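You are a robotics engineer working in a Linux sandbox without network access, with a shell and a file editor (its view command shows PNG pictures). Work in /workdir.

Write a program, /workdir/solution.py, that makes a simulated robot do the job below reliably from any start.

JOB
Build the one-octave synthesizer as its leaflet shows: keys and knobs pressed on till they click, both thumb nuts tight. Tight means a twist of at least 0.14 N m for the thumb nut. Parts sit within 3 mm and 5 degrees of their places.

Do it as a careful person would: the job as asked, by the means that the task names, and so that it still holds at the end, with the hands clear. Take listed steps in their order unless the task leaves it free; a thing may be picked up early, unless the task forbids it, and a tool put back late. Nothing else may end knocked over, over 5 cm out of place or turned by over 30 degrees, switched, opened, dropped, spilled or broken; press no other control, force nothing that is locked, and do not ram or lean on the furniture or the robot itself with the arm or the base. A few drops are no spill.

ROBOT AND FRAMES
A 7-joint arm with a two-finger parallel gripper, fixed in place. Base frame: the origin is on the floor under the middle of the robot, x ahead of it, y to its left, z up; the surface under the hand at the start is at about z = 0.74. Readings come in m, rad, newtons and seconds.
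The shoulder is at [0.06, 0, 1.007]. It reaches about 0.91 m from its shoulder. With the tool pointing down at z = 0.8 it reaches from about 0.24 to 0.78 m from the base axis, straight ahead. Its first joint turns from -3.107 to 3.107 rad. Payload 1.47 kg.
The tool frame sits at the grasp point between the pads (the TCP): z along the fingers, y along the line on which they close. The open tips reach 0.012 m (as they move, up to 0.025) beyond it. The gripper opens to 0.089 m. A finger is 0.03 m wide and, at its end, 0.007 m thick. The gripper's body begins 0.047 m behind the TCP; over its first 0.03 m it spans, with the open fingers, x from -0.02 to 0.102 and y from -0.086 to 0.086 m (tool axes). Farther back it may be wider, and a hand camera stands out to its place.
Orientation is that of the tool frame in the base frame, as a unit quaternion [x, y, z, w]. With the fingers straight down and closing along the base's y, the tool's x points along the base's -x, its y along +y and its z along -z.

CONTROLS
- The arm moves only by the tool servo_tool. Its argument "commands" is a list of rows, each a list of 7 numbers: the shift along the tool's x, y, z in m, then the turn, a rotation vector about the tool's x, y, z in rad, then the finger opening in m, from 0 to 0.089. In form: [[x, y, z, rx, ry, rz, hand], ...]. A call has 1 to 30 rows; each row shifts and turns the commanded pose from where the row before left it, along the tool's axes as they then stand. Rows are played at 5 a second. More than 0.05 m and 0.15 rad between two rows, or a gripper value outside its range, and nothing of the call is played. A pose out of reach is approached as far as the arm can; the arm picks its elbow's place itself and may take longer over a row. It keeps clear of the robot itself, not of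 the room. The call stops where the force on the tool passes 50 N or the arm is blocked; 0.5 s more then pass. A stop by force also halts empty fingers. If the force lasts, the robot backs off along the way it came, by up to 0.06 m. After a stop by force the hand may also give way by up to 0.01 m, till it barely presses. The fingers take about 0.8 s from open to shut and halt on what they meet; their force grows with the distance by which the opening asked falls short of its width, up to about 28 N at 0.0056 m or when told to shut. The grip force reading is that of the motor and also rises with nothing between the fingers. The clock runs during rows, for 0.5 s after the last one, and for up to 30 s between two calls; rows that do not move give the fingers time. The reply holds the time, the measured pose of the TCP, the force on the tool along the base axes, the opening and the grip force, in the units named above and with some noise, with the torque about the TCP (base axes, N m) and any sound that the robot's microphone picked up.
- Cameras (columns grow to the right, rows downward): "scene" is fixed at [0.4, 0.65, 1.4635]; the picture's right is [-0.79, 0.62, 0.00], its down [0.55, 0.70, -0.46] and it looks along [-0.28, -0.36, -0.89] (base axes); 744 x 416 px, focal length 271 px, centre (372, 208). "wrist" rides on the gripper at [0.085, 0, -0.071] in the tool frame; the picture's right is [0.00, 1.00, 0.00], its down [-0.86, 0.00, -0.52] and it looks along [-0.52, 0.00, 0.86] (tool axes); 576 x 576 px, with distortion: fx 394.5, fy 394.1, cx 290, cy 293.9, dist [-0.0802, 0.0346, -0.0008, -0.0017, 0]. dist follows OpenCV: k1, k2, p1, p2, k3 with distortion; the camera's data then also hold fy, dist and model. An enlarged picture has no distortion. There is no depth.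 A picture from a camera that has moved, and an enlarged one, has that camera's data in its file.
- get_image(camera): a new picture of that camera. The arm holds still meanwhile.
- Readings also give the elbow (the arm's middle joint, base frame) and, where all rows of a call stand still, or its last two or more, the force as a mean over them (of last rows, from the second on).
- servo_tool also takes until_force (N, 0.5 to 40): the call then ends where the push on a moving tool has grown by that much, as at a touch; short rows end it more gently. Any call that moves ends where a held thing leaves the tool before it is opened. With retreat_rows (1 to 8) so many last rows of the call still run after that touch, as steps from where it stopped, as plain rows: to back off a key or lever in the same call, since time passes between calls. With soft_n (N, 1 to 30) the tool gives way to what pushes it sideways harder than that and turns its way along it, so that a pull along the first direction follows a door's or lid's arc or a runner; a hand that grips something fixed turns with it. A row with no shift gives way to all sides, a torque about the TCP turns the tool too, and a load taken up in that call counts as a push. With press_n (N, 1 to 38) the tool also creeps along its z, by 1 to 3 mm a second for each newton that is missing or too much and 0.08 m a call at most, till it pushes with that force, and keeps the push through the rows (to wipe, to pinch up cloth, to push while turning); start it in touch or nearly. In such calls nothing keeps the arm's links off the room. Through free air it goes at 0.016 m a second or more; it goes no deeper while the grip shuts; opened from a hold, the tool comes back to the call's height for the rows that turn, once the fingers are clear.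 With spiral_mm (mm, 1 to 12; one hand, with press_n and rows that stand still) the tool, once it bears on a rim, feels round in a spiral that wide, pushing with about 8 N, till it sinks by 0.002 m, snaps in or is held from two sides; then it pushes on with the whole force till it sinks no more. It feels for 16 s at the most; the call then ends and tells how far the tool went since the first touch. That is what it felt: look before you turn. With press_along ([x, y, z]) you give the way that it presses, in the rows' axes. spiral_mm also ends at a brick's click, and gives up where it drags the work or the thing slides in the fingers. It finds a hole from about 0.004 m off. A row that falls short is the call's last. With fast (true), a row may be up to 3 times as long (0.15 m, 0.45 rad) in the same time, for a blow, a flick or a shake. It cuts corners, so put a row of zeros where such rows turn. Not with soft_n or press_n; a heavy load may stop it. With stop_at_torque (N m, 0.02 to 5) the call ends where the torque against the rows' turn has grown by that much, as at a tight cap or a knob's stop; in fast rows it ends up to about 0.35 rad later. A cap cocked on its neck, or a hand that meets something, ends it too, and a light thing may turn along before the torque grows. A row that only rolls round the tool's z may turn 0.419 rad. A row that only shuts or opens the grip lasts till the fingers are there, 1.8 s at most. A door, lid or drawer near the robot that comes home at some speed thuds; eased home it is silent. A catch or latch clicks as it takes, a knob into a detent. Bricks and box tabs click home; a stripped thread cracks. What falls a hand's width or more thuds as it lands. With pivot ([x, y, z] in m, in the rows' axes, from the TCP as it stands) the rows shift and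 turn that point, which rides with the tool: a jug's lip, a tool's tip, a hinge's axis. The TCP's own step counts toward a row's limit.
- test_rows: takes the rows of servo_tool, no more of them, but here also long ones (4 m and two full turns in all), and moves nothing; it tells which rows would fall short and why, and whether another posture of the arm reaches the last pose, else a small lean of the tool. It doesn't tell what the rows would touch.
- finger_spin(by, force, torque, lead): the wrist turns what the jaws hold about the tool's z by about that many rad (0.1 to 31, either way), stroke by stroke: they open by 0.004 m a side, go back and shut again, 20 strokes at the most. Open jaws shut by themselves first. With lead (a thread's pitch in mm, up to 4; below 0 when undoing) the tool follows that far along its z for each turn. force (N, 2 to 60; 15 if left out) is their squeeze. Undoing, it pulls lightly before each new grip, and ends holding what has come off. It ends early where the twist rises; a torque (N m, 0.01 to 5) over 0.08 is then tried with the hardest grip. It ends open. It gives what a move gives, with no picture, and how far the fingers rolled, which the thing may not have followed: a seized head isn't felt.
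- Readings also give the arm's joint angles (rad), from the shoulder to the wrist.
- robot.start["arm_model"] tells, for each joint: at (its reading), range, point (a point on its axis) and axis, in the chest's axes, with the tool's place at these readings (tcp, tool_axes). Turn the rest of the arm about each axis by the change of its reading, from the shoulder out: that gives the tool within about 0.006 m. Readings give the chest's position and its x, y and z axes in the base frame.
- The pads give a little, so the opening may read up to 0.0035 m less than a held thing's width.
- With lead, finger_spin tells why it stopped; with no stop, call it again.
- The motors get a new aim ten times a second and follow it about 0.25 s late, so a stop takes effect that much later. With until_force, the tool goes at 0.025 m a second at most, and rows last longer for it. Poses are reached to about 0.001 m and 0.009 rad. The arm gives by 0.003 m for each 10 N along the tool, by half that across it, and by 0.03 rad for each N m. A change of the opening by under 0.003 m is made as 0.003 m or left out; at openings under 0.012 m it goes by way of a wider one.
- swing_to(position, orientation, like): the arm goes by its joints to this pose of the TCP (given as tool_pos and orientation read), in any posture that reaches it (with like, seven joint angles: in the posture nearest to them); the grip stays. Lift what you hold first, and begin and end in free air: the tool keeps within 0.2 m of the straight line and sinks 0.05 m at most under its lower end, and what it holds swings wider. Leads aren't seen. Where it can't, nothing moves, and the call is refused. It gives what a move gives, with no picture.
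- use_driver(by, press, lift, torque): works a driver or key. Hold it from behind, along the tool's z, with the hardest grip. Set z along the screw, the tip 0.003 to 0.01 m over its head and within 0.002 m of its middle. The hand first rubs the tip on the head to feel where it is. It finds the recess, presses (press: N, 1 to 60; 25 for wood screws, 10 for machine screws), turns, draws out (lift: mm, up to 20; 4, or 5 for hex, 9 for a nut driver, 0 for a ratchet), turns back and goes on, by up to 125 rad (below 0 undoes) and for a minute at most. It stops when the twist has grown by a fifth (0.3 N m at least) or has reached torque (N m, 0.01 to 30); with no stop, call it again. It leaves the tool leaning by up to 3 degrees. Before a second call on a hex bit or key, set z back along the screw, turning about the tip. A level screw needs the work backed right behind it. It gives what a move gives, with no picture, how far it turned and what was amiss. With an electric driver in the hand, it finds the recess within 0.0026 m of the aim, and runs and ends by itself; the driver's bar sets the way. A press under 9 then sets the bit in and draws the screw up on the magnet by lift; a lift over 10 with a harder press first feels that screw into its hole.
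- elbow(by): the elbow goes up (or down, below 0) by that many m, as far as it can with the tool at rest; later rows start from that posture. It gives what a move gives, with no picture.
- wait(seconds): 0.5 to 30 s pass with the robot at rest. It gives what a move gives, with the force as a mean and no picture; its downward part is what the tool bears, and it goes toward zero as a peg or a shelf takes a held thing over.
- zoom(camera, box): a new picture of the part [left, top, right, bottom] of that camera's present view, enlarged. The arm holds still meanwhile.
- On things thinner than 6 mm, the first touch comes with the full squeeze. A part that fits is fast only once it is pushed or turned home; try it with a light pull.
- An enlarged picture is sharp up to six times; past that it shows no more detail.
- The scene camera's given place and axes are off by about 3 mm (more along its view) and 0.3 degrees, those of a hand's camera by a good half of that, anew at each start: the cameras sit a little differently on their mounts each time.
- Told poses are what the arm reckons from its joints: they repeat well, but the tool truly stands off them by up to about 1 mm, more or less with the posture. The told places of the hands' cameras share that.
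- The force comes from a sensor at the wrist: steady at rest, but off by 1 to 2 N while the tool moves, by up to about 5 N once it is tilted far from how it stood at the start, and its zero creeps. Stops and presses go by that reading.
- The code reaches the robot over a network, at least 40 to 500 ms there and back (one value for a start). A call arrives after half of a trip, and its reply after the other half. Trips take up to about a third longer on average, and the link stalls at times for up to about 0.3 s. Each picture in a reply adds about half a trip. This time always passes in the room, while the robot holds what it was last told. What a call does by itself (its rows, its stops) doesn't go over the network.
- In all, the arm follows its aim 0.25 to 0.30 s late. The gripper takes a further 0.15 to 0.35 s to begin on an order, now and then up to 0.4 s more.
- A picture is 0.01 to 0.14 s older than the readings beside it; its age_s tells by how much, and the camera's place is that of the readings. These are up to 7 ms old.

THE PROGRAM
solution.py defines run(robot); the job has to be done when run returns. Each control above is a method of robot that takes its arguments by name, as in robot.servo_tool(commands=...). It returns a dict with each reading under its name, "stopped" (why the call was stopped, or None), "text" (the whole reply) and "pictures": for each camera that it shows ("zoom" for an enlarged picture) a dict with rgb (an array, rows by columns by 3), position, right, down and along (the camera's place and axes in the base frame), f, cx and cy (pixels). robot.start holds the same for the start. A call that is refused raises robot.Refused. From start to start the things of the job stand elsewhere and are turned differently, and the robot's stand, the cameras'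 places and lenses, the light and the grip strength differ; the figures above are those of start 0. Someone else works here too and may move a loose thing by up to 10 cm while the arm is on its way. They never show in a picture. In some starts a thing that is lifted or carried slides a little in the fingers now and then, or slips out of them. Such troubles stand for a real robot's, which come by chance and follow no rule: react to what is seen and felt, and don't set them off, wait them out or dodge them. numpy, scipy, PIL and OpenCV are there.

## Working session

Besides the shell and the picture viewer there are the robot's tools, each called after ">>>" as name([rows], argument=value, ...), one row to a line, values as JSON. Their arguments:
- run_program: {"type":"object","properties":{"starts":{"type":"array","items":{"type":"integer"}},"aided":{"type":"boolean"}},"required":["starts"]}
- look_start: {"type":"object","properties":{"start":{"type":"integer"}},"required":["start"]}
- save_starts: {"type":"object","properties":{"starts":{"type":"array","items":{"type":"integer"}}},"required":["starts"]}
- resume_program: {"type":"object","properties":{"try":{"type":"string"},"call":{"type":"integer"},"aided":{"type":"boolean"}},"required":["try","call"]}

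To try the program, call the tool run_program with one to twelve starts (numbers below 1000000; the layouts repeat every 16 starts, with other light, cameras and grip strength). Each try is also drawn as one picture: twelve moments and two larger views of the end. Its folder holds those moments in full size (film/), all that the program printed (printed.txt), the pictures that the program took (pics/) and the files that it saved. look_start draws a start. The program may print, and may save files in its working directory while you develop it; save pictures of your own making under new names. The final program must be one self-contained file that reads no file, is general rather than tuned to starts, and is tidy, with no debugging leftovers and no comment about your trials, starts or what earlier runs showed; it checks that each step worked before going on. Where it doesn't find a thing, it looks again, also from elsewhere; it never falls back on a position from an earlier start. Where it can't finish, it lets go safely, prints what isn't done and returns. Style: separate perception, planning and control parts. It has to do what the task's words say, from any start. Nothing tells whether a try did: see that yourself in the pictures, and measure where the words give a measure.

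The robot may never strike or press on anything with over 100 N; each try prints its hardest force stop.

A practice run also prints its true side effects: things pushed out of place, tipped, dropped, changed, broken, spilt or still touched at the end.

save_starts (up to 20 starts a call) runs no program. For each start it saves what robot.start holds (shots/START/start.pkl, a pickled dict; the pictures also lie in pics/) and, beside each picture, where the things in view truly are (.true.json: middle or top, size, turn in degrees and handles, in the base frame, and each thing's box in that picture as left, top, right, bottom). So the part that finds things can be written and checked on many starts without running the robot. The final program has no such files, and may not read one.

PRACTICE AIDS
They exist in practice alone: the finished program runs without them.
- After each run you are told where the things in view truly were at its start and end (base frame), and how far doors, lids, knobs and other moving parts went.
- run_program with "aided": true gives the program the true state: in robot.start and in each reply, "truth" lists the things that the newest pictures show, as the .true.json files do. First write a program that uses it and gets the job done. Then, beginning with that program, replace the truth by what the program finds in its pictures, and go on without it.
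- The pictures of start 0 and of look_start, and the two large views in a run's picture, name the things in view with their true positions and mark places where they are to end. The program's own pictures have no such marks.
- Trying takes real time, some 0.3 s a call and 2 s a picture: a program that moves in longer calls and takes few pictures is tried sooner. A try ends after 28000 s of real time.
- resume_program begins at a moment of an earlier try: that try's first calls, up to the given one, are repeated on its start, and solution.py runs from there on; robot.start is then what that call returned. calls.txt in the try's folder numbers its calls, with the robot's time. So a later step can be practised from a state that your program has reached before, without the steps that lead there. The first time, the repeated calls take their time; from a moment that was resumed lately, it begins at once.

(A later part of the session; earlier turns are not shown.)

```bash
cd /workdir && cat src/d_find.py
```

```text
class Table:
    """A map of the table top within the arm's reach, made from pictures from above."""

    CELL = 0.005
    SIZE = 440

    def __init__(self, views):
        points = self.points(np.indices((self.SIZE, self.SIZE)).transpose(2, 1, 0))
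        seen, bare = np.zeros((2, self.SIZE, self.SIZE), int)
        for view in views:
            pixels = np.float32(view.project(points))
            light = np.log(view.smooth.mean(2) + 10)
            even = cv2.morphologyEx(light, cv2.MORPH_GRADIENT, np.ones((5, 5))) < 0.2
            telling = view.clear & (view.bare | (view.smooth.min(2) < 240))
            seen += cv2.remap(np.uint8(telling), pixels, None, cv2.INTER_NEAREST)
            bare += cv2.remap(np.uint8(view.clear & view.bare & even), pixels, None, cv2.INTER_NEAREST)
        self.outline = self._outline(np.float32((2 * bare > seen) - 0.2 * (2 * bare < seen)))
        self.top = cv2.fillConvexPoly(np.zeros(seen.shape, np.uint8), self.outline, 1) > 0
        self.bare = self.top & grow(bare > 0, 1)
        self.covered = self.top & (seen > 0) & ~self.bare
        self.room = ndimage.distance_transform_edt(self.top) * self.CELL

    def _outline(self, evidence):
        """The corners of the rectangle of the table's size that takes in most of what looks like table."""
        length, width = (np.array(TABLE_SIZE) + 0.01) / self.CELL / 2
        radius, found = int(np.hypot(length, width)) + 1, []
        for angle in np.arange(0, 180) * DEG:
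            corners = np.int32(np.round(rectangle(-length, length, -width, width) @ turn(z=angle)[:2, :2]))
            inside = cv2.fillConvexPoly(np.zeros((2 * radius + 1,) * 2, np.float32), corners + radius, 1)
            _, score, _, cell = cv2.minMaxLoc(cv2.filter2D(evidence, -1, inside, borderType=cv2.BORDER_CONSTANT))
            found.append((score, np.int32(corners + cell)))
        return max(found, key=lambda item: item[0])[1]

    def points(self, cells):
        flat = (np.asarray(cells) - self.SIZE / 2) * self.CELL
        return np.concatenate([flat, np.full_like(flat[..., :1], TABLE_Z)], -1)

    def cells(self, points):
        return np.clip(np.int32(np.round(np.asarray(points)[..., :2] / self.CELL + self.SIZE / 2)), 0, self.SIZE - 1)

    def margin(self, points):
        """How far the points are inside the table's edge."""
        return self.room[tuple(self.cells(points).T[::-1])]

    def mask(self, view):
        """The pixels of a view that look at the table."""
        corners = self.points(self.outline)
        rim = np.linspace(corners, np.roll(corners, -1, 0), 20, axis=1).reshape(-1, 3)
        return cv2.fillPoly(np.zeros(view.rgb.shape[:2], np.uint8), [np.int32(view.project(rim))], 1) > 0

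    def find_leaflet(self, case):
        """The leaflet stands where its footprint is covered and has bare table before it and beside it."""
        covered = cv2.fillConvexPoly(np.uint8(self.covered), cv2.convexHull(self.cells(case.corners)), 0)
        x, y = np.meshgrid(*[np.arange(-55, 56) * self.CELL] * 2)
        best, best_score = None, 0.015 / self.CELL ** 2
        for yaw in heading(case.pose[:3, 0]) + np.arange(-60, 60, 1.5) * DEG:
            across, behind = np.abs(x * np.cos(yaw) + y * np.sin(yaw)), y * np.cos(yaw) - x * np.sin(yaw)
            footprint = (across < 0.203) & (behind > 0) & (behind < 0.1)
            border = (across < 0.223) & (behind > -0.02) & (behind < 0.1) & ~footprint
            score = (cv2.filter2D(np.float32(covered), -1, np.float32(footprint) - border)
                     - 2 * cv2.filter2D(np.float32(self.bare), -1, np.float32(footprint) - 0.25 * border))
            _, top, _, cell = cv2.minMaxLoc(score)
            if top > best_score:
                best, best_score = Thing("leaflet", LEAFLET, shift(*self.points(cell)) @ turn(z=yaw)), top
        return best


# Colours as View.tint measures them.
TINTS = {"grey": (-0.27, 0.08), "thumb nut": (0.05, 0.7), "red knob": (-1.0, 1.0), "yellow knob": (0.45, 1.25),
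         "green knob": (0.8, -0.12), "blue knob": (-0.35, -0.75)}


def largest_region(mask):
    labels, count = ndimage.label(mask)
    return labels == 1 + np.bincount(labels.ravel(), minlength=2)[1:].argmax() if count else mask


def match_silhouette(view, evidence, pixel, span, thing):
    """Slides the thing's silhouette over the half-size evidence round a pixel; gives the best gain and pose."""
    anchor = view.project(thing.centre)
    outlines = [(view.project(transform(thing.pose, solid.corners)) - anchor) / 2 for solid in thing.shape.solids[:5]]
    radius = int(np.abs(np.vstack(outlines)).max()) + 1
    template = np.zeros((2 * radius + 1,) * 2, np.uint8)
    for outline in outlines:
        cv2.fillConvexPoly(template, cv2.convexHull(np.int32((outline + radius) * 16)), 1, shift=4)
    window = cv2.getRectSubPix(evidence, (2 * (radius + span) + 1,) * 2, tuple(map(float, pixel // 2 + 1)))
    _, gain, _, place = cv2.minMaxLoc(cv2.matchTemplate(window, np.float32(template), cv2.TM_CCORR))
    centre = view.locate(2 * (pixel // 2 + place - span) + 0.5, thing.centre[2])[0]
    return 4 * gain, thing.moved(centre - thing.centre)


def hole_darkness(view, thing):
    """How dark a spot there is on the part's upper face, where its underside has a hole; 0 if that isn't in view."""
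    y, half_length = (0, 6.5) if thing.kind in ROUND else (-41, 10)
    patch = view.patch(thing.pose @ shift(0, y * MM, thing.shape.high[2] * (thing.pose[2, 2] > 0)), 6.5, half_length)
    if patch is None:
        return 0.0
    patch = np.log(cv2.GaussianBlur(patch, (0, 0), 4) + 10)
    return float(cv2.morphologyEx(patch, cv2.MORPH_BLACKHAT, np.ones((35, 35)))[14:-14, 16:-16].max())


def label_darkness(view, key, y):
    """How much print there is on a white key's top, about `y` from its middle; 0 if that isn't in view."""
    patch = view.patch(key.pose @ shift(0, y * MM, key.shape.high[2]), 8, 4.5)
    if patch is None:
        return 0.0
    patch = cv2.GaussianBlur(patch, (0, 0), 2)
    return float(np.percentile(cv2.morphologyEx(patch, cv2.MORPH_BLACKHAT, np.ones((21, 21))), 95))


def right_way_round(view, thing):
    """Tells whether a white key or a knob shows its hole just when, and just where, its pose has it in view."""
    if thing.kind in WHITE_ORDER and abs(thing.pose[2, 2]) > 0.8:
        return (hole_darkness(view, thing) > 0.2) == (thing.pose[2, 2] < 0)
    if thing.kind not in KNOB_X:
        return True
    radius = int(0.004 * view.focal[0] / np.linalg.norm(view.eye - thing.centre)) + 1
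    darkness = cv2.morphologyEx(np.log(view.smooth.max(2) + 10), cv2.MORPH_BLACKHAT, disc(radius))
    _, depth, _, spot = cv2.minMaxLoc(darkness * (shrink(view.silhouette([thing]), 2 * radius // 3) & view.clear))
    facing = unit(thing.centre - view.eye) @ thing.pose[:3, 2]
    if depth < 0.3:
        return facing < 0.5
    return facing > 0 and np.linalg.norm(view.project(thing.pose[:3, 3]) - spot) < 1.2 * radius


def by_its_rings(views, thing):
    """Of the four poses in which the panel has the same outline, the one that the colours of its rings speak for."""
    circle = cylinder(0, 9, 11.7, 12, 13).corners[:24]

    def evidence(twin):
        total = 0.0
        for view, (kind, x) in product(views, KNOB_X.items()):
            points = transform(twin.pose, circle + (x * MM, 0, 0))
            if unit(view.eye - points[0]) @ twin.pose[:3, 2] > 0.1:
                pixels = tuple(np.int32(view.project(points[view.shows(points)]) + 0.5).T[::-1])
                colour = (view.tint[pixels] - TINTS["grey"]) @ unit(np.subtract(TINTS[kind], TINTS["grey"]))
                total += (colour - 0.2)[view.clear[pixels]].sum()
        return total

    centre = shift(*thing.shape.centre)
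    twins = [thing.at(thing.pose @ centre @ turn(*axis * np.pi) @ inverse(centre)) for axis in np.eye(3)]
    return max([thing, *twins], key=evidence) if thing.kind == "panel" else thing


def colour_fits(view, thing):
    """Tells whether the picture has the thing's colour where the thing should be."""
    inside = shrink(view.silhouette([thing]), 1) & view.clear
    around = grow(inside, 20) & ~grow(inside, 6) & view.bare
    around = around if around.sum() > 50 else view.bare
    if inside.sum() < 10 or not around.any():
        return False
    tint = np.median(view.tint[inside], axis=0)
    brightness = np.log(np.percentile(view.smooth[inside].max(1), 70) / np.median(view.smooth[around].max(1)))
    nearest = min(TINTS, key=lambda name: np.linalg.norm(tint - TINTS[name]))
    if nearest in ("thumb nut", "yellow knob") and thing.upright:
        if hole_darkness(view, thing) > 0.2 or tint[1] < 0.6:
            nearest = "thumb nut"
        elif brightness > 0.3:
            nearest = "yellow knob"
    if thing.kind in ROUND:
        return nearest == thing.kind
    return nearest == "grey" and {"black key": brightness < 0.45, "case": True}.get(thing.kind, brightness > -0.05)


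def is_gone(view, thing):
    """Tells whether the view shows bare table where the thing should be."""
    inside = shrink(view.silhouette([thing]), 2) & view.clear
    return (inside.sum() > 20 and view.bare[inside].mean() > 0.6
            and fit_on_table(view, thing, 0.003, 0.03).support < 0.6)


def identify(view, thing, others):
    """Fits a part in a close view. It may turn out to be a white key of another kind, or to lie in another way."""
    def tried(guess):
        if guess.grounded:
            result = fit_on_table(view, guess, 0.01, 8 * DEG, others)
        else:
            result = fit(view, guess, shift(*guess.centre), [0.004, 0.004, 0.003, 0.06, 0.06, 0.06], others)
        doubtful = guess.grounded and not right_way_round(view, result.thing)
        return Fit(guess, 0.0) if doubtful else Fit(by_its_rings([view], result.thing), result.support)

    expected = tried(thing)
    if expected.support > 0.9 or not thing.grounded or thing.kind == "panel":
        return expected
    kinds = sorted(set(WHITE_ORDER)) if thing.kind in WHITE_ORDER else [thing.kind]
    along = heading(thing.pose[:3, 1]) - np.pi / 2
    rivals = [tried(lying(model, *thing.centre[:2], along + yaw * DEG)) for kind in kinds for model in rests(kind, True)
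              for yaw in ([0] if turns_unseen(model) else range(0, 360, 20 if kind in ROUND else 180))]
    rival = max(rivals, key=lambda result: result.support + 0.05 * (result.thing.kind == thing.kind))
    return rival if rival.support > max(expected.support + 0.08, 0.7) else expected


class Relief:
    """The heights of the things on the table."""

    CELL = 0.0015
    SIZE = 1400

    def __init__(self, things):
        self.heights = np.full((self.SIZE, self.SIZE), TABLE_Z, np.float32)
        solids = [transform(thing.pose, solid.corners) for thing in things for solid in thing.shape.solids]
        for corners in sorted(solids, key=lambda corners: corners[:, 2].max()):
            cv2.fillConvexPoly(self.heights, cv2.convexHull(self.cells(corners)), float(corners[:, 2].max()))
        self.heights = cv2.erode(self.heights, np.ones((2, 2)))

    def cells(self, points):
        return np.clip(np.int32(points[..., :2] / self.CELL + self.SIZE / 2 + 0.5), 0, self.SIZE - 1)

    def height(self, points):
        cells = self.cells(points)
        return self.heights[cells[..., 1], cells[..., 0]]

    def seen_from(self, view):
        """The height of what each pixel of a view shows."""
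        low, high = (np.float32(view.locate(view.pixels, TABLE_Z + z)) for z in (0, 0.07))
        shown = low[:, 2]
        for share in np.linspace(0, 1, 29, dtype=np.float32):
            points = low + share * (high - low)
            shown = np.where(self.height(points) >= points[:, 2], points[:, 2], shown)
        return shown.reshape(view.size[::-1])


class Scan:
    """A view from above, sorted into the pixels that show something new and those that show nothing."""

    def __init__(self, view, table, known):
        self.view = view
        self.usable = view.clear & shrink(table.mask(view), 2) & ~grow(view.silhouette(known + view.load), 2)
        self.new, self.empty = self.usable & ~view.bare, 1.0 * (self.usable & shrink(view.bare, 1))
        self.smallest = 0.4 * np.pi * (0.0094 * view.focal[0] / (view.eye[2] - TABLE_Z)) ** 2

    def guesses(self, blob, models):
        """The models, in the poses in which their silhouettes cover most of a blob; the best first."""
        view, pixels = self.view, np.argwhere(blob)[:, ::-1]
        pixel = np.int32(pixels.mean(0))
        span = int(np.abs(pixels - pixel).max() / 2) + 2
        x, y, _ = view.locate(pixel, TABLE_Z + 0.01)[0]
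        evidence = np.float32((grow(blob, 2) & self.new) - self.empty)
        half = np.pad(cv2.resize(evidence, None, fx=0.5, fy=0.5, interpolation=cv2.INTER_AREA), 1)
        found = []
        for model in models:
            if view.silhouette([lying(model, x, y)]).sum() < 3 * len(pixels):
                yaws = [0] if turns_unseen(model) else np.arange(0, 360, 7.5) * DEG
                tried = [match_silhouette(view, half, pixel, span, lying(model, x, y, yaw)) for yaw in yaws]
                gains = np.array([gain for gain, _ in tried])
                found += [tried[i] for i in np.nonzero(gains >= ndimage.maximum_filter1d(gains, 7, mode="wrap"))[0]]
        found.sort(key=lambda item: -item[0])
        return [thing for gain, thing in found[:12] if gain > 0.7 * found[0][0]]

    def cover(self, thing):
        """By how many pixels the thing explains what is new, and the share that these are of its silhouette."""
        inside = self.view.silhouette([thing])
        pixels = self.new[inside].sum() - self.empty[inside].sum()
        return pixels, pixels / max(1, self.usable[inside].sum())

    def things(self, models):
        """The things like these models that lie on the table."""
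        view, found = self.view, []
        while (blob := largest_region(grow(shrink(self.new, 1), 1))).sum() > self.smallest:
            fits = [fit_on_table(view, guess, 0.006, 6 * DEG) for guess in self.guesses(blob, models)
                    if colour_fits(view, guess)]
            best = max((result for result in fits if self.cover(result.thing)[1] > 0.45), default=None,
                       key=lambda result: self.cover(result.thing)[0] * (1 + result.support))
            inside = view.silhouette([best.thing]) if best else blob
            if best and best.support > 0.45 and view.shows(best.thing.corners).all():
                if (shown := self.usable[inside].mean()) > 0.75:
                    found.append(Fit(best.thing, best.support * shown))
            self.new &= ~(grow(inside, 3) if (inside & blob).any() else blob)
        return found


class Clues:
    """What a view tells about a part that has fallen: the pixels that speak for it or against it, and new edges."""

    DIRECTIONS = 12

    def __init__(self, scan, kind, relief, case, portrait):
        view, new, same = scan.view, scan.new, False
        if portrait:
            change, over = view.change(portrait, TABLE_Z + 0.03), grow(view.silhouette([case]), 2)
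< truncated lines 281-290 >
...:
            return ~view.bare & (np.linalg.norm(view.tint - TINTS[kind], axis=2) < 0.55)
        light = view.smooth.max(2)
        brightness = np.log((light + 1) / np.median(light[view.bare] if view.bare.any() else light))
        grey = ~view.bare & (np.linalg.norm(view.tint - TINTS["grey"], axis=2) < 0.4)
        return grey & (brightness < 0.45 if kind == "black key" else brightness > -0.3)

    @cached_property
    def floor(self):
        return self.relief.seen_from(self.view) - 0.001

    @cached_property
    def edges(self):
        """For each direction, how near each pixel is to an edge that runs that way; edges by what is new count most."""
        dx, dy = (cv2.Sobel(self.view.smooth, -1, *order, scale=1 / 8) for order in ((1, 0), (0, 1)))
        xx, yy, xy = (dx * dx).sum(2), (dy * dy).sum(2), (dx * dy).sum(2)
        contrast, normal = np.sqrt(xx + yy), 0.5 * np.arctan2(2 * xy, xx - yy)
        peaks = cv2.Canny(*(np.int16(20 * contrast * f(normal)) for f in (np.cos, np.sin)), 30, 50, L2gradient=True) > 0
        strength = peaks * self.view.clear * np.where(grow(self.new, 4), 1, 0.3) * contrast ** 2 / (contrast ** 2 + 3 ** 2)
        maps = [np.float32(strength * (np.abs(np.cos(normal - angle)) < 0.25))
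                for angle in np.arange(self.DIRECTIONS) * np.pi / self.DIRECTIONS]
        return np.array([cv2.GaussianBlur(cv2.dilate(layer, np.ones((3, 3))), (0, 0), 1.5) for layer in maps])

    def spots(self):
        """The patches of what is new, each as its area, the view and its pixels."""
        solid = grow(shrink(self.new, 1), 1)
        labels, _ = ndimage.label(grow(solid, 8))
        areas = np.bincount(labels[solid]) * ((self.view.eye[2] - TABLE_Z) / self.view.focal[0]) ** 2
        return [(area, self.view, np.argwhere(solid & (labels == label))[:, ::-1])
                for label, area in enumerate(areas) if area > 0.008 ** 2]

    def amount(self, place):
        """How much is new round a place."""
        return cv2.getRectSubPix(np.float32(self.new), (81, 81), tuple(self.view.project(place))).sum()

    def _look_up(self, points):
        pixels = self.view.project(points)
        x, y = np.moveaxis(np.clip(np.int32(pixels + 0.5), 0, self.view.size - 1), -1, 0)
        seen = (np.abs(pixels - self.view.size / 2) < self.view.size / 2).all(-1) & (points[..., 2] > self.floor[y, x])
        return pixels, x, y, seen

    def cover(self, points):
        """How much speaks for a part that fills these points, -1 to 1."""
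        _, x, y, seen = self._look_up(points)
        return (self.evidence[y, x] * seen).mean(-1)

    def outline(self, points, tangents, facing):
        """The share of the edges facing the camera that are there in the picture."""
        pixels, x, y, seen = self._look_up(points)
        along = self.view.project(points + MM * tangents) - pixels
        directions = np.int32(np.arctan2(along[..., 1], along[..., 0]) / np.pi * self.DIRECTIONS + 12.5) % self.DIRECTIONS
        return (self.edges[directions, y, x] * seen * facing).sum(-1) / np.maximum(facing.sum(-1), 1)


class Search:
    """Seeks the pose of a part that may lie any way up and on other things, by breeding the poses that suit the clues."""

    def __init__(self, kind, clues, relief):
        self.kind, self.shape, self.clues, self.relief = kind, SHAPES[kind], clues, relief
        self.random = np.random.default_rng(0)
        self.bulk = self.random.permutation(self.shape.bulk - self.shape.centre)[:70]
        self.some = self.random.permutation(len(self.shape.points))[:130]
        self.lengthwise = Rotation.from_euler("z", 90 * (kind == "panel"), degrees=True)  # lays its length along y

    def score(self, turns, centres, by_edges=True):
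        def placed(vectors):
            return vectors @ turns.transpose(0, 2, 1)

        shape, some = self.shape, self.some
        bulk = placed(self.bulk) + centres[:, None]
        depth = self.relief.height(bulk) - bulk[..., 2]
        score = np.mean([clues.cover(bulk) for clues in self.clues], axis=0)
        score -= 2 * np.clip(depth / 0.004, 0, 1).mean(1) + np.clip((-depth.max(1) - 0.005) / 0.03, 0, 1)
        if by_edges:
            own = shape.points[some] - shape.centre
            points, tangents = placed(own) + centres[:, None], placed(shape.tangents[some])
            for clues in self.clues:
                eyes = ((clues.view.eye - centres)[:, None] @ turns)[:, 0]
                a, b = (eyes @ faces[some].T > (own * faces[some]).sum(1) for faces in (shape.face_a, shape.face_b))
                score += 2 * clues.outline(points, tangents, (a != b) | (a & ~shape.rounded[some])) / len(self.clues)
        return score

    def seeds(self, view, pixels, count):
        """Poses near those of rest, in which the part shows at one of the pixels."""
        random = self.random
        angles = np.c_[random.uniform(0, 360, count), random.normal(0, 12, count),
                       90 * random.integers(4, size=count) + random.normal(0, 12, count)]
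        turns = (Rotation.from_euler("ZXY", angles, degrees=True) * self.lengthwise).as_matrix()
        picked = random.choice(pixels, count)
        low, high = view.locate(picked, TABLE_Z), view.locate(picked, TABLE_Z + 0.075)
        points = low + random.uniform(0.05, 1, (count, 1)) * (high - low)
        return turns, points - (turns @ random.choice(self.bulk, count)[..., None])[..., 0]

    def vary(self, turns, centres, size):
        """Poses near the given ones; some are rolled over or turned end for end."""
        random, count = self.random, len(turns)
        size = size * np.exp(random.normal(0, 0.7, (count, 1)))
        jumps = np.c_[np.zeros(count), 0.5 * random.integers(4, size=count), random.integers(2, size=count)] * np.pi
        jumps *= random.random((count, 1)) < 0.2
        jumps = self.lengthwise.inv() * Rotation.from_euler("xyz", jumps) * self.lengthwise
        extent = np.ptp(self.bulk, axis=0)
        arms = np.sqrt((extent ** 2).sum() - extent ** 2) / 2
        steps = Rotation.from_rotvec(random.normal(0, size, (count, 3)) / arms) * jumps
        slides = random.normal(0, size, (count, 3)) * (extent / extent.min()) ** 0.5
        return turns @ steps.as_matrix(), centres + (turns @ slides[..., None])[..., 0]

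    def best_of_each_sort(self, turns, centres, scores, count):
        """The best poses, with only a few of those that are much alike."""
        order = np.argsort(-scores)
        sorts = np.round(np.c_[centres / 0.012, turns[:, :, 1:].reshape(-1, 6) * 1.5])[order]
        kept = order[np.sort(np.unique(sorts, axis=0, return_index=True)[1])[:count]]
        return turns[kept], centres[kept], scores[kept]

    def run(self, view, pixels, others):
        """The likeliest poses of the part that shows at these pixels of a view."""
        turns, centres = self.seeds(view, pixels, 15000)
        turns, centres, _ = self.best_of_each_sort(turns, centres, self.score(turns, centres, False), 800)
        scores = self.score(turns, centres)
        for size, count in zip(np.geomspace(0.003, 0.0005, 24), np.int32(np.geomspace(250, 8, 24))):
            turns, centres, scores = self.best_of_each_sort(turns, centres, scores, count)
            parents = np.arange(700) % len(turns)
            young = self.vary(turns[parents], centres[parents], size)
            turns, centres, scores = map(np.concatenate, zip((turns, centres, scores), (*young, self.score(*young))))
        found = []
        for rotation, centre, _ in zip(*self.best_of_each_sort(turns, centres, scores, 6)):
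            pose = shift(*centre - rotation @ self.shape.centre)
            pose[:3, :3] = rotation
            thing = Thing(self.kind, self.shape, pose)
            found.append(self.polish(thing, [0.003, 0.003, 0.003, 0.1, 0.1, 0.1], others))
            flat = self.polish(settled(thing), [0.004, 0.004, 0, 0, 0, 0.1], others)
            found.append(Fit(flat.thing, flat.support + 0.05))  # most parts end up flat on the table
        return found

    def polish(self, thing, reach, others):
        views = [clues.view for clues in self.clues]
        result = refine(views, by_its_rings(views, thing), shift(*thing.centre), np.array(reach), others)
        score = self.score(result.thing.pose[None, :3, :3], result.thing.centre[None])[0]
        return Fit(by_its_rings(views, result.thing), float(score + result.support) / 3)


def calibrate(views, case):
    """Finds how the camera sits on its mount, and the case's pose, from pictures of the case from several sides."""
    def placed(values):
        return case.at(case.pose @ shift(*values[6:8]) @ turn(z=values[8]))

    def misfit(values, matches):
        errors = [values / [0.003, 0.003, 0.003, 0.004, 0.004, 0.004, 1, 1, 1] * 0.1]
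        for view, edges, targets, scale in matches:
            view.pose = view.told @ nudge(values[:6])
            pixels = view.project(transform(placed(values).pose, edges.own))
            errors.append(scale * ((pixels - targets) * edges.across).sum(1))
        return np.concatenate(errors)

    values = np.zeros(9)
    for doubt in (1.0, 0.5, 0.15):
        for view in views:
            view.pose = view.told @ nudge(values[:6])
        reach = doubt * np.array([0.012, 0.012, 0.008, 0, 0, 0.03])
        fits = [fit(view, placed(values), shift(*case.centre), reach) for view in views]
        matches = []
        for view, result in zip(views, fits):
            if result.support > max(0.5, 0.8 * max(other.support for other in fits)):
                edges = Edges(view, result.thing, (), 6)
                offset, weight = edges.nearest(1.2)
                scale = np.sqrt(weight / weight.sum()) * np.linalg.norm(view.eye - case.centre) / view.focal[0] / MM
                matches.append((view, edges, edges.pixels + offset[:, None] * edges.across, scale))
        values = least_squares(misfit, values, x_scale=MM, args=(matches,)).x
    return (nudge(values[:6]), placed(values)) if len(matches) >= 3 else None


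class World:
    """What is known to be on the table."""

    def __init__(self, table, case):
        self.table, self.case = table, case
        self.leaflet = table.find_leaflet(case)
        self.loose = []
        self.lost = None  # the kind of a part that has fallen or has been moved, until it turns up
        self.portraits = []  # the case from above, as it looked after the last step

    @property
    def fixtures(self):
        return [self.case, self.leaflet] if self.leaflet else [self.case]

    def obstacles(self, without=None):
        return self.fixtures + [thing for thing in self.loose if thing is not without]

    def missing(self, needed):
        """How many parts of each kind haven't been found, of those that `needed` counts."""
        return needed - Counter(thing.kind for thing in self.loose)

    def surplus(self, needed):
        """The parts of those kinds of which there seem to be too many."""
        extra = Counter(thing.kind for thing in self.loose) - needed
        return [thing for thing in self.loose if thing.kind in extra]

    def forget(self, things):
        self.loose = [thing for thing in self.loose if thing not in things]

    def update(self, views, needed):
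        """Takes in what views from above show; `needed` counts the parts of each kind that are still loose."""
        self._follow_case(views)
        self.forget([thing for thing in self.loose if any(is_gone(view, thing) for view in views)])
        if self.lost in self.missing(needed):
            self.forget([thing for thing in self.surplus(needed) if any(view.shows(thing.centre) for view in views)])
            for result in self._sightings(views, set(self.missing(needed)) - {self.lost}, self.loose):
                if result.support > 0.7 and result.thing.kind in self.missing(needed):
                    self._add(result.thing)
            self._find_lost(views)
        odd = [thing for thing in self.loose if not (thing.upright and thing.grounded)]
        earlier, self.loose = [thing for thing in self.loose if thing not in odd], odd
        for thing in [result.thing for result in self._sightings(views, needed, odd)] + earlier:
            self._add(thing)
        if self.lost not in self.missing(needed):
            self.lost = None

    def _sightings(self, views, kinds, known):
        """The parts of these kinds that the views show lying as they were laid out; the clearest first."""
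        models = [model for kind in sorted(kinds) for model in rests(kind)]
        scans = [Scan(view, self.table, self.fixtures + known) for view in views if models]
        return sorted((result for scan in scans for result in scan.things(models)), key=lambda result: -result.support)

    def _add(self, thing):
        """Adds a thing unless its place is taken."""
        if all(other.distance((thing.points + thing.centre) / 2) > 0 for other in self.loose if other.grounded):
            self.loose.append(thing)

    def _follow_case(self, views):
        """Finds the case again if the views don't show it where it was."""
        showing = [view for view in views if view.shows(self.case.corners).all()]
        if showing and all(fit_on_table(view, self.case, 0.005, 0.03).support < 0.5 for view in showing):
            found = [result for view in views
                     for result in Scan(view, self.table, self.fixtures[1:]).things([self.case.at(np.eye(4))])]
            self.case = max(found + [Fit(self.case, 0.55)], key=lambda result: result.support).thing

    def _find_lost(self, views):
        """Searches the three largest spots that nothing known accounts for."""
        relief, clues = Relief([self.case] + self.loose), []
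        for view in views:
            portrait = next((other for other in self.portraits if np.linalg.norm(view.eye - other.eye) < 0.01), None)
            clues.append(Clues(Scan(view, self.table, self.obstacles()), self.lost, relief, self.case, portrait))
        searched, found = [], []
        for _, view, pixels in sorted((spot for one in clues for spot in one.spots()), key=lambda spot: -spot[0]):
            place = view.locate(pixels.mean(0), TABLE_Z + 0.02)[0]
            showing = sorted((one for one in clues if one.view.shows(place)), key=lambda one: -one.amount(place))
            if showing and len(searched) < 3 and all(np.linalg.norm(place - other) > 0.04 for other in searched):
                searched.append(place)
                for result in Search(self.lost, showing[:4], relief).run(view, pixels, self.obstacles()):
                    explained = view.silhouette([result.thing])[tuple(pixels.T[::-1])].mean()
                    found.append(Fit(result.thing, result.support * min(1.0, 0.5 + explained)))
        best = max(found, key=lambda result: result.support, default=None)
        if best and best.support > 0.35:
            self.loose.append(best.thing)
        return found
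```

```bash
cd /workdir && cat src/e_plan.py
```

```text
# ======================================================================================================
# Planning
# ======================================================================================================

STAND = Thing("stand", Shape([cylinder(0, 0, 120, 600, 1100)], spacing=25), np.eye(4))
FINGER_HALF_WIDTH = 0.015
LOOKING_GAP = 0.04  # the opening at which the fingers leave a part in plain view


class Kinematics:
    """The arm's joints, with the elbow kept straight above the line from the shoulder to the wrist."""

    FREE = [0, 1, 3, 4, 5, 6]

    def __init__(self, start):
        model = start["arm_model"]
        chest = shift(*start["chest position"])
        chest[:3, :3] = np.array(start["chest axes"]).T
        self.zero, self.range = np.array(model["at"]), np.array(model["range"])
        self.pivots, self.axes = transform(chest, model["point"]), unit(np.array(model["axis"]) @ chest[:3, :3].T)
        self.tool = shift(*model["tcp"])
        self.tool[:3, :3] = np.array(model["tool_axes"]).T
        self.tool = chest @ self.tool
        self.shoulder = self.pivots[0]

    def forward(self, joints):
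        """The tool's pose, and a point on each joint's axis with that axis."""
        motion, pivots, axes = np.eye(4), [], []
        for pivot, axis, angle in zip(self.pivots, self.axes, joints - self.zero):
            pivots.append(transform(motion, pivot))
            axes.append(motion[:3, :3] @ axis)
            step = turn(*axis * angle)
            step[:3, 3] = pivot - step[:3, :3] @ pivot
            motion = motion @ step
        return motion @ self.tool, np.array(pivots), np.array(axes)

    def bearing(self, point):
        return heading(point[:2] - self.shoulder[:2])

    def polar(self, radius, bearing, height=0.0):
        return np.r_[self.shoulder[:2] + radius * np.array([np.cos(bearing), np.sin(bearing)]), TABLE_Z + height]

    def radius(self, point):
        return np.linalg.norm(point[:2] - self.shoulder[:2])

    def follow(self, joints, pose):
        """The joint angles for a pose of the tool that are reached from the given ones; None if there are none."""
        joints = joints.copy()
        for _ in range(25):
            tool, pivots, axes = self.forward(joints)
            error = difference(tool, pose).reshape(2, 3) @ tool[:3, :3].T * [[1], [0.3]]
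            if np.linalg.norm(error) < 2e-4:
                return joints
            rates = np.c_[np.cross(axes, tool[:3, 3] - pivots), 0.3 * axes][self.FREE]
            step = rates @ np.linalg.solve(rates.T @ rates + 1e-4 * np.eye(6), error.ravel())
            joints[self.FREE] += step / max(1, 2 * np.abs(step).max())
        return None

    def solve(self, pose):
        """Joint angles for a pose of the tool, well inside their ranges; None if there are none."""
        wrist = transform(pose, (0, 0, -0.247))
        if np.linalg.norm(wrist - self.shoulder) > 0.725:
            return None
        bearing = self.bearing(wrist)
        roll = wrap(bearing - heading(pose[:3, 1]) - np.pi / 2)
        for twist in (0.0, 1.3, -1.3):
            if (joints := self.follow(np.array([bearing, 0.3, 0, 1.5, twist, 1.2, roll]), pose)) is not None:
                joints = wrap(joints - self.range.mean(1)) + self.range.mean(1)
                inside = (joints > self.range[:, 0] + 0.12) & (joints < self.range[:, 1] - 0.12)
                if inside.all() and joints[3] > 0.55 and abs(joints[4]) < 2 and abs(joints[5]) > 0.2:
                    return joints
        return None


def clearance(movers, obstacles, far=0.03):
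    """The least room, up to `far`, between any of the movers and any of the obstacles."""
    room = far
    for mover in movers:
        points = mover.points
        for obstacle in obstacles:
            if obstacle.distance(points, 2 * far) < 2 * far:
                room = min(room, obstacle.distance(points, far), mover.distance(obstacle.points, far))
    return room


def lowest(things):
    """The height of the things' lowest point above the table."""
    return min(thing.corners[:, 2].min() for thing in things) - TABLE_Z


def carried(tool, opening, held):
    """The hand at a pose, with what it holds; the pose of `held` is in the tool's frame."""
    return [hand(tool, opening)] + ([held.at(tool @ held.pose)] if held else [])


@dataclass
class Grasp:
    tool: np.ndarray  # the tool's pose in the part's frame
    width: float  # of what lies between the pads
    middle: np.ndarray  # of what lies between the pads, in the part's frame
    cost: float
    up: np.ndarray = None  # the part's axis that is to point up when it is set down; None to fit it at once
    skew: tuple = (0, 0, 0)  # the turn that the closing fingers give the part, about its own axes
    opening: float = 0.0

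    def pose(self, thing):
        return thing.pose @ self.tool

    def turned(self, thing, share=1.0):
        return thing.at(thing.pose @ shift(*self.middle) @ turn(*np.multiply(share, self.skew)) @ shift(*-self.middle))


def pinch(thing, tips, **details):
    """The grasp whose finger tips are at this pose, centred on what lies between the pads."""
    x, y, z = transform(inverse(tips), thing.points).T
    between = (np.abs(x) < FINGER_HALF_WIDTH) & (z < 0)
    if not between.any() or (width := np.ptp(y[between])) > 0.078:
        return []
    if thing.kind in ROUND:  # the pads touch it only along its middle, and it pops out if that is near their rim
        x, _, z = transform(inverse(tips) @ thing.pose, np.outer((4, 9, 14.8), UP) * MM).T
        if np.maximum(np.abs(x) - FINGER_HALF_WIDTH, z).min() > -0.003:
            return []
    tool = tips @ shift(0, y[between].min() + width / 2, -tip_length(width))
    return [Grasp(inverse(thing.pose) @ tool, width, thing.shape.points[between].mean(0), **details)]


def lifted(tool, height):
    """The pose from which the fingers come down to a grasp, in the plane of their pads."""
    return shift(*height * unit(UP - tool[:3, 1] * tool[2, 1])) @ tool


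def short_of(tool):
    """The pose from which a part is looked at before it is taken."""
    return lifted(tool, 0.022) @ shift(z=-0.028)


def unrolled(tool):
    """The pose turned about the finger tips so that the pads are upright."""
    tips = tool @ shift(z=tip_length(0.0))
    line = unit(tips[:3, 1] * (1, 1, 0)) @ tips[:3, :3]
    return tips @ turn(*np.cross((0, 1, 0), line)) @ shift(z=-tip_length(0.0))


def level_directions(thing):
    """The headings along which the hand can lie with its pads flat on the thing."""
    if turns_unseen(thing):
        return np.arange(12) * 30 * DEG
    flattest = thing.pose[:3, np.argmin(np.abs(thing.pose[2, :3]) - [0, 0.1, 0])]
    return heading(flattest) + np.arange(4) * 90 * DEG


def fitting_grasps(thing):
    """The grasps with which an upright part can go straight on to the case."""
    fitting = FITTINGS[thing.kind]
    place = thing.pose @ shift(*np.array(fitting.pinch) * MM)
    return [grasp for yaw in fitting.yaws for grasp in pinch(thing, place @ hand_down(yaw * DEG), cost=0)]


def next_rests(thing):
    """The axes of a part that may point up after its next quarter turn on the way to upright."""
    x, y, z = np.eye(3)
    if thing.kind in WHITE_ORDER:  # too long to be held by its ends, it goes by way of standing on its head
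        return [z if abs(thing.pose[2, 1]) > 0.9 else y]
    if thing.pose[2, 2] > -0.9:
        return [z]
    return [x, -x, y, -y] if thing.kind in ROUND else [x, -x]


def righting_grasps(thing):
    """The grasps with which a quarter turn about the pads' line brings a part nearer to upright."""
    # A round part is taken more squarely, and tips the last bit by itself.
    ways = ((1, -12), (1, -17)) if thing.kind in ROUND else ((1, -25), (1, -30), (-1, 60), (-1, 55))
    grasps = []
    for up, (side, pitch) in product(next_rests(thing), ways):
        level = unit(thing.pose[:3, :3] @ up * (1, 1, 0))
        hold = hand_down(heading(side * level), pitch * DEG)
        # A long part is held some way from the end on which it stands, or is going to stand.
        height, depth = (max(0.0, 0.5 * np.ptp(thing.corners @ axis) - 0.035) for axis in (UP, level))
        height += 0.002 + FINGER_HALF_WIDTH * abs(hold[2, 0])
        depth += (thing.corners @ level).min() - 0.001 + FINGER_HALF_WIDTH * abs(hold[:3, 0] @ level)
        tips = thing.centre + level * (depth - thing.centre @ level)
        grasps += pinch(thing, shift(*tips[:2], TABLE_Z + height) @ hold, cost=1 + (side < 0) * 0.3, up=up)
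    return grasps


def panel_grasps(thing):
    """The grasps with the pads flat on a panel that leans, lies on the case or stands on a long edge.

    Held by its faces, it is set down on a slant, so that it tips on to its underside.
    """
    grasps = []
    by_edges = product([0], (-0.004, -0.001, 0.002), [0], [0])
    by_faces = product((90, -90), (0.012, 0.017), (0, 15, -15, 30, -30), (0, 25, -25))
    for roll, height, lean, pitch in (*by_edges, *by_faces):
        side = turn(x=roll * DEG)
        frame = thing.pose @ shift(*thing.shape.centre) @ side @ shift(z=height)
        if 0.45 < frame[2, 2] <= (frame @ turn(x=lean * DEG))[2, 2]:
            for offset, yaw in product(np.arange(-6, 7) * 0.01, (0, np.pi)):
                tips = frame @ shift(offset) @ turn(x=lean * DEG) @ hand_down(yaw, pitch * DEG)
                cost = 10 * abs(offset) + 60 * height - abs(roll) / 200 + abs(lean) / 25 + abs(pitch) / 50
                grasps += pinch(thing, tips, cost=cost, up=unit(UP + 0.84 * side[:3, 2]), skew=(lean * DEG, 0, 0))
    return grasps


def moving_grasps(thing):
    """The grasps with which a part can be carried to another spot on the table, lying about as it does."""
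    level, grasps = thing.levelled(), []
    for yaw in level_directions(level):
        along = turn(z=yaw)[:3, 0]
        half = np.ptp(level.corners @ along) / 2
        spare = np.clip(half - FINGER_HALF_WIDTH, 0, 0.06)
        utmost = 0.008 if thing.kind in ROUND else min(half + FINGER_HALF_WIDTH - 0.009, 0.06)
        offsets = np.linspace(-utmost, utmost, 13 if spare else 5)
        ways = [(offset, 0, depth) for offset in offsets for depth in (0.002, 0.005, 0.008, 0.0115, 0.015, 0.02)]
        if spare > 0.01 and thing.grounded and thing.kind != "panel":
            ways += product((0, spare, -spare), (15, -15, 30, -30, 42, -42), [0.002])
        for (offset, skew, depth), pitch in product(ways, (0, 15, -15, 30, 40, 50, 58)):
            hold = hand_down(yaw + skew * DEG, pitch * DEG)
            tips = thing.centre + offset * along + FINGER_HALF_WIDTH * hold[2, 0] * unit(hold[:3, 0] * (1, 1, 0))
            near = thing.points[np.abs((thing.points - thing.centre) @ along - offset) < FINGER_HALF_WIDTH, 2]
            if near.min() + depth < near.max() - 0.005 and (depth < 0.006 or abs(pitch) < 20):
                tips[2] = near.min() + depth + FINGER_HALF_WIDTH * abs(hold[2, 0])
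                cost = (2 + abs(pitch) / 50 + abs(skew) / 10 + 100 * (depth - 0.002)
                        + 5 * abs(offset) + 100 * max(0, abs(offset) - spare))
                up = level.pose[2, :3]
                if not thing.grounded:  # the closing pads square it up by themselves
                    line = hold[:3, 1] @ thing.pose[:3, :3]
                    up = unit(up - line * (up @ line))
                grasps += pinch(thing, shift(*tips) @ hold, cost=cost, up=up, skew=skew * DEG * up)
    return grasps


class Planner:
    """Chooses grasps, spots on the table and ways through the air."""

    def __init__(self, kinematics, camera):
        self.kinematics, self.camera = kinematics, camera
        self.failed = []  # poses of the tool that the arm turned out not to reach
        self.doubted = []  # places where a part couldn't be taken
        self.crowded = []  # places where nothing more should be laid down

    def posture(self, tool, obstacles):
        """Joint angles for a pose, if there are any that keep the forearm off the obstacles."""
        if any(np.less(gap(tool, pose), (0.06, 0.2)).all() for pose in self.failed):
            return None
        joints = self.kinematics.solve(tool)
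        return joints if joints is not None and self._arm_is_free(joints, obstacles) else None

    def _accessible(self, tool, obstacles):
        """Tells whether the arm gets to a pose near the table, and to those on its way there."""
        return all(self.posture(shift(z=z) @ pose, obstacles) is not None
                   for pose, z in ((tool, 0), (tool, 0.06), (short_of(tool), 0), (short_of(tool), 0.03)))

    def _arm_is_free(self, joints, obstacles):
        pivots = self.kinematics.forward(joints)[1]
        forearm = np.linspace(pivots[3], pivots[5], 6)
        return forearm[:, 2].min() > TABLE_Z + 0.09 and all(thing.distance(forearm) > 0.07 for thing in obstacles)

    def _awkwardness(self, tool):
        """How far the wrist has to turn for a pose, 0 to 1."""
        return abs(wrap(self.kinematics.bearing(tool[:3, 3]) - heading(tool[:3, 1]) - np.pi / 2)) / np.pi

    @staticmethod
    def has_room(thing, grasp, obstacles, room):
        """Tells whether the open hand keeps off the obstacles on its way to a grasp."""
        tool = grasp.pose(thing)
        hands = (hand(tool, grasp.opening), hand(lifted(tool, 0.024), grasp.opening),
                 hand(short_of(tool), max(grasp.opening, LOOKING_GAP)))
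        return all(clearance([one], obstacles + [STAND], 0.01) > room for one in hands)

    def _first_feasible(self, thing, grasps, obstacles, room):
        for grasp in sorted(grasps, key=lambda g: g.cost + self._awkwardness(thing.pose @ g.tool)):
            for slack in (0.016, 0.009, 0.005) if room < 0.002 else (0.016, 0.009):
                grasp = replace(grasp, opening=min(grasp.width + slack, 0.089))
                tool = grasp.pose(thing)
                movers = [hand(tool, grasp.opening)]
                if lowest(movers) > 0.0005 and self.has_room(thing, grasp, obstacles, room):
                    if clearance(movers, [thing], 0.01) > 0.001 and self._accessible(tool, obstacles):
                        return grasp
                    break
        return None

    def useful_grasp(self, thing, obstacles, room=0.003):
        """A grasp for fitting an upright part, or for righting one that isn't."""
        if thing.upright:
            grasps = fitting_grasps(thing)
        else:
            grasps = (thing.kind == "panel" and panel_grasps(thing)) or righting_grasps(thing)
        return self._first_feasible(thing, grasps, obstacles, room)

    def moving_grasp(self, thing, obstacles):
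        choices = [panel_grasps(thing)] * (thing.kind == "panel") + [moving_grasps(thing)]
        found = (self._first_feasible(thing, grasps, obstacles, room) for grasps in choices for room in (0.003, 0.001))
        return next(filter(None, found), None)

    def doubts(self, thing):
        return sum(np.linalg.norm(place - thing.centre) < 0.015 for place in self.doubted)

    def next_pick(self, world, kind):
        """The part to take next, and how, in order to get one of this kind fitted."""
        for thing in world.loose:
            if not thing.grounded and (grasp := self.moving_grasp(thing, world.obstacles(without=thing))):
                return thing, grasp
        parts = [thing for thing in world.loose if thing.kind == kind and thing.grounded]
        parts.sort(key=lambda thing: (not thing.upright, np.linalg.norm(thing.centre - world.case.centre)))
        fresh = [thing for thing in parts if self.doubts(thing) < 2]
        for choose, things in ((self.useful_grasp, fresh), (self.moving_grasp, fresh + parts), (self.useful_grasp, parts)):
            for thing in things:
                if grasp := choose(thing, world.obstacles(without=thing)):
                    return thing, grasp
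        for thing in parts:
            if grasp := self.moving_grasp(thing, world.fixtures):
                fingers = hand(grasp.pose(thing), grasp.opening)
                for other in world.loose:
                    if other is not thing and clearance([fingers], [other]) < 0.004:
                        if aside := self.moving_grasp(other, world.obstacles(without=other)):
                            self.crowded += [thing.centre, other.centre]
                            return other, aside
        for thing in parts:  # up against the leaflet, without the margin that its shape has
            others = [other.at(other.pose @ shift(y=0.01 * (other is world.leaflet))) for other in world.obstacles(thing)]
            if grasp := self.moving_grasp(thing, others):
                return thing, grasp
        return None, None

    def set_down(self, world, held, up, tool_now):
        """A pose of the tool that lays the held part, with its axis `up` upward, where it is easy to take again."""
        obstacles, reach = world.obstacles(), self.kinematics
        rest = held.at(upending(up))
        size = np.linalg.norm(held.shape.high - held.shape.low) / 2
        spots = [reach.polar(radius, bearing, 0.01) for radius in np.arange(0.32, 0.65, 0.03)
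                 for bearing in np.arange(-2.2, 2.2, 0.03 / radius)]
        spots = [spot for spot in spots if world.table.margin(spot) > size + 0.03]

        def cost(spot):
            room = min(thing.distance([spot]) for thing in obstacles)
            detour = np.linalg.norm(spot - tool_now[:3, 3]) + 0.5 * np.linalg.norm(spot - world.case.centre)
            crowding = sum(np.linalg.norm(place - spot) < size + 0.05 for place in self.crowded)
            return detour + 8 * max(0.0, min(size, 0.06) + 0.025 - room) + 0.3 * crowding

        opening, second_best = min(np.ptp(held.corners[:, 1]) + 0.012, 0.089), (None, None)
        for spot in sorted(spots, key=cost)[:120:2]:
            tools = [self._gentlest(lying(rest, *spot[:2], yaw).pose @ inverse(held.pose), held, opening)
                     for yaw in np.arange(0, 360, 20) * DEG]
            for tool in sorted(tools, key=lambda tool: self._awkwardness(tool) + 0.2 * gap(tool, tool_now)[1]):
                goal = tipped_flat(held.at(tool @ held.pose))
                if (clearance([goal], obstacles) > 0.012 and clearance([hand(tool, opening)], obstacles) > 0.006
                        and self._accessible(tool, obstacles)):
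                    if self.useful_grasp(goal, obstacles, 0.006):
                        return goal, tool
                    second_best = second_best if second_best[0] else (goal, tool)
        return second_best

    @staticmethod
    def _gentlest(tool, held, opening):
        """Eases a steep pitch by as much as the part rights by itself, and lets it just clear the table."""
        pitch = np.arctan2(tool[2, 0], -tool[2, 2])
        limit = (22 if held.kind in ROUND else 8) * DEG * (np.ptp(held.at(tool @ held.pose).corners[:, 2]) < 0.06)
        ease = np.clip(np.clip(pitch, -27 * DEG, 57 * DEG) - pitch, -limit, limit)
        tool = tool @ shift(*held.centre) @ turn(y=ease) @ shift(*-held.centre)
        return shift(z=0.0007 - lowest(carried(tool, opening, held) + [hand(tool, opening - 0.012)])) @ tool

    def viewpoint(self, point, distance, yaw, pitch, obstacles):
        """A pose from which the camera has the point a little above the picture's middle; None if it is blocked."""
        tool = hand_down(yaw, pitch)
        camera = tool @ self.camera
        tool = shift(*point - transform(camera, (0, -0.2 * distance, distance))) @ tool
        free = clearance([hand(tool, 0.089)], obstacles + [STAND], 0.04) > 0.03
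        return tool if free and self.posture(tool, obstacles) is not None else None

    def overhead(self, point, distance, obstacles, veer=0.0):
        """A viewpoint as nearly straight above a point as the arm and the obstacles allow."""
        level = np.arcsin(-self.camera[0, 2])
        for lean, farther, aside in product((0, 0.15, 0.3, -0.2, 0.45), (1, 1.25), (veer, 0, 0.6, -0.6)):
            yaw = self.kinematics.bearing(point) + aside
            if (tool := self.viewpoint(point, distance * farther, yaw, level + lean, obstacles)) is not None:
                return tool
        return None

    def route(self, joints, start, goal, opening, held, obstacles):
        """Poses with joint angles between which the arm can swing: above the start, on the way, above the goal."""
        def raised(tool, height):
            return shift(z=max(0.0, height - lowest(carried(tool, opening, held)))) @ tool

        def drawn_in(tool):
            inward = max(0.0, self.kinematics.radius(tool[:3, 3]) - 0.5)
            return shift(*-inward * turn(z=self.kinematics.bearing(tool[:3, 3]))[:3, 0]) @ tool

        for height, detour in product((0.045, 0.07, 0.1, 0.15, 0.22, 0.34), (False, True)):
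            first, last = raised(start, height), raised(goal, height)
            poses = [drawn_in(first), drawn_in(last), last] if detour else [last]
            postures = [self.kinematics.solve(pose) for pose in poses]
            if any(posture is None for posture in postures):
                continue
            begin = self.kinematics.follow(joints, first)
            if begin is not None and all(self._swing_is_free(a, b, opening, held, obstacles) for a, b in zip([begin] + postures, postures)):
                return first, list(zip(poses, postures))
        return None, None

    def _swing_is_free(self, start, end, opening, held, obstacles):
        for joints in np.linspace(start, end, 3 + int(np.abs((end - start) * (16, 16, 8, 12, 6, 6, 4)).max())):
            movers = carried(self.kinematics.forward(joints)[0], opening, held)
            if lowest(movers) < 0.03 or clearance(movers, obstacles, 0.02) < 0.015:
                return False
            if not self._arm_is_free(joints, obstacles[:2]):
                return False
        return True
```

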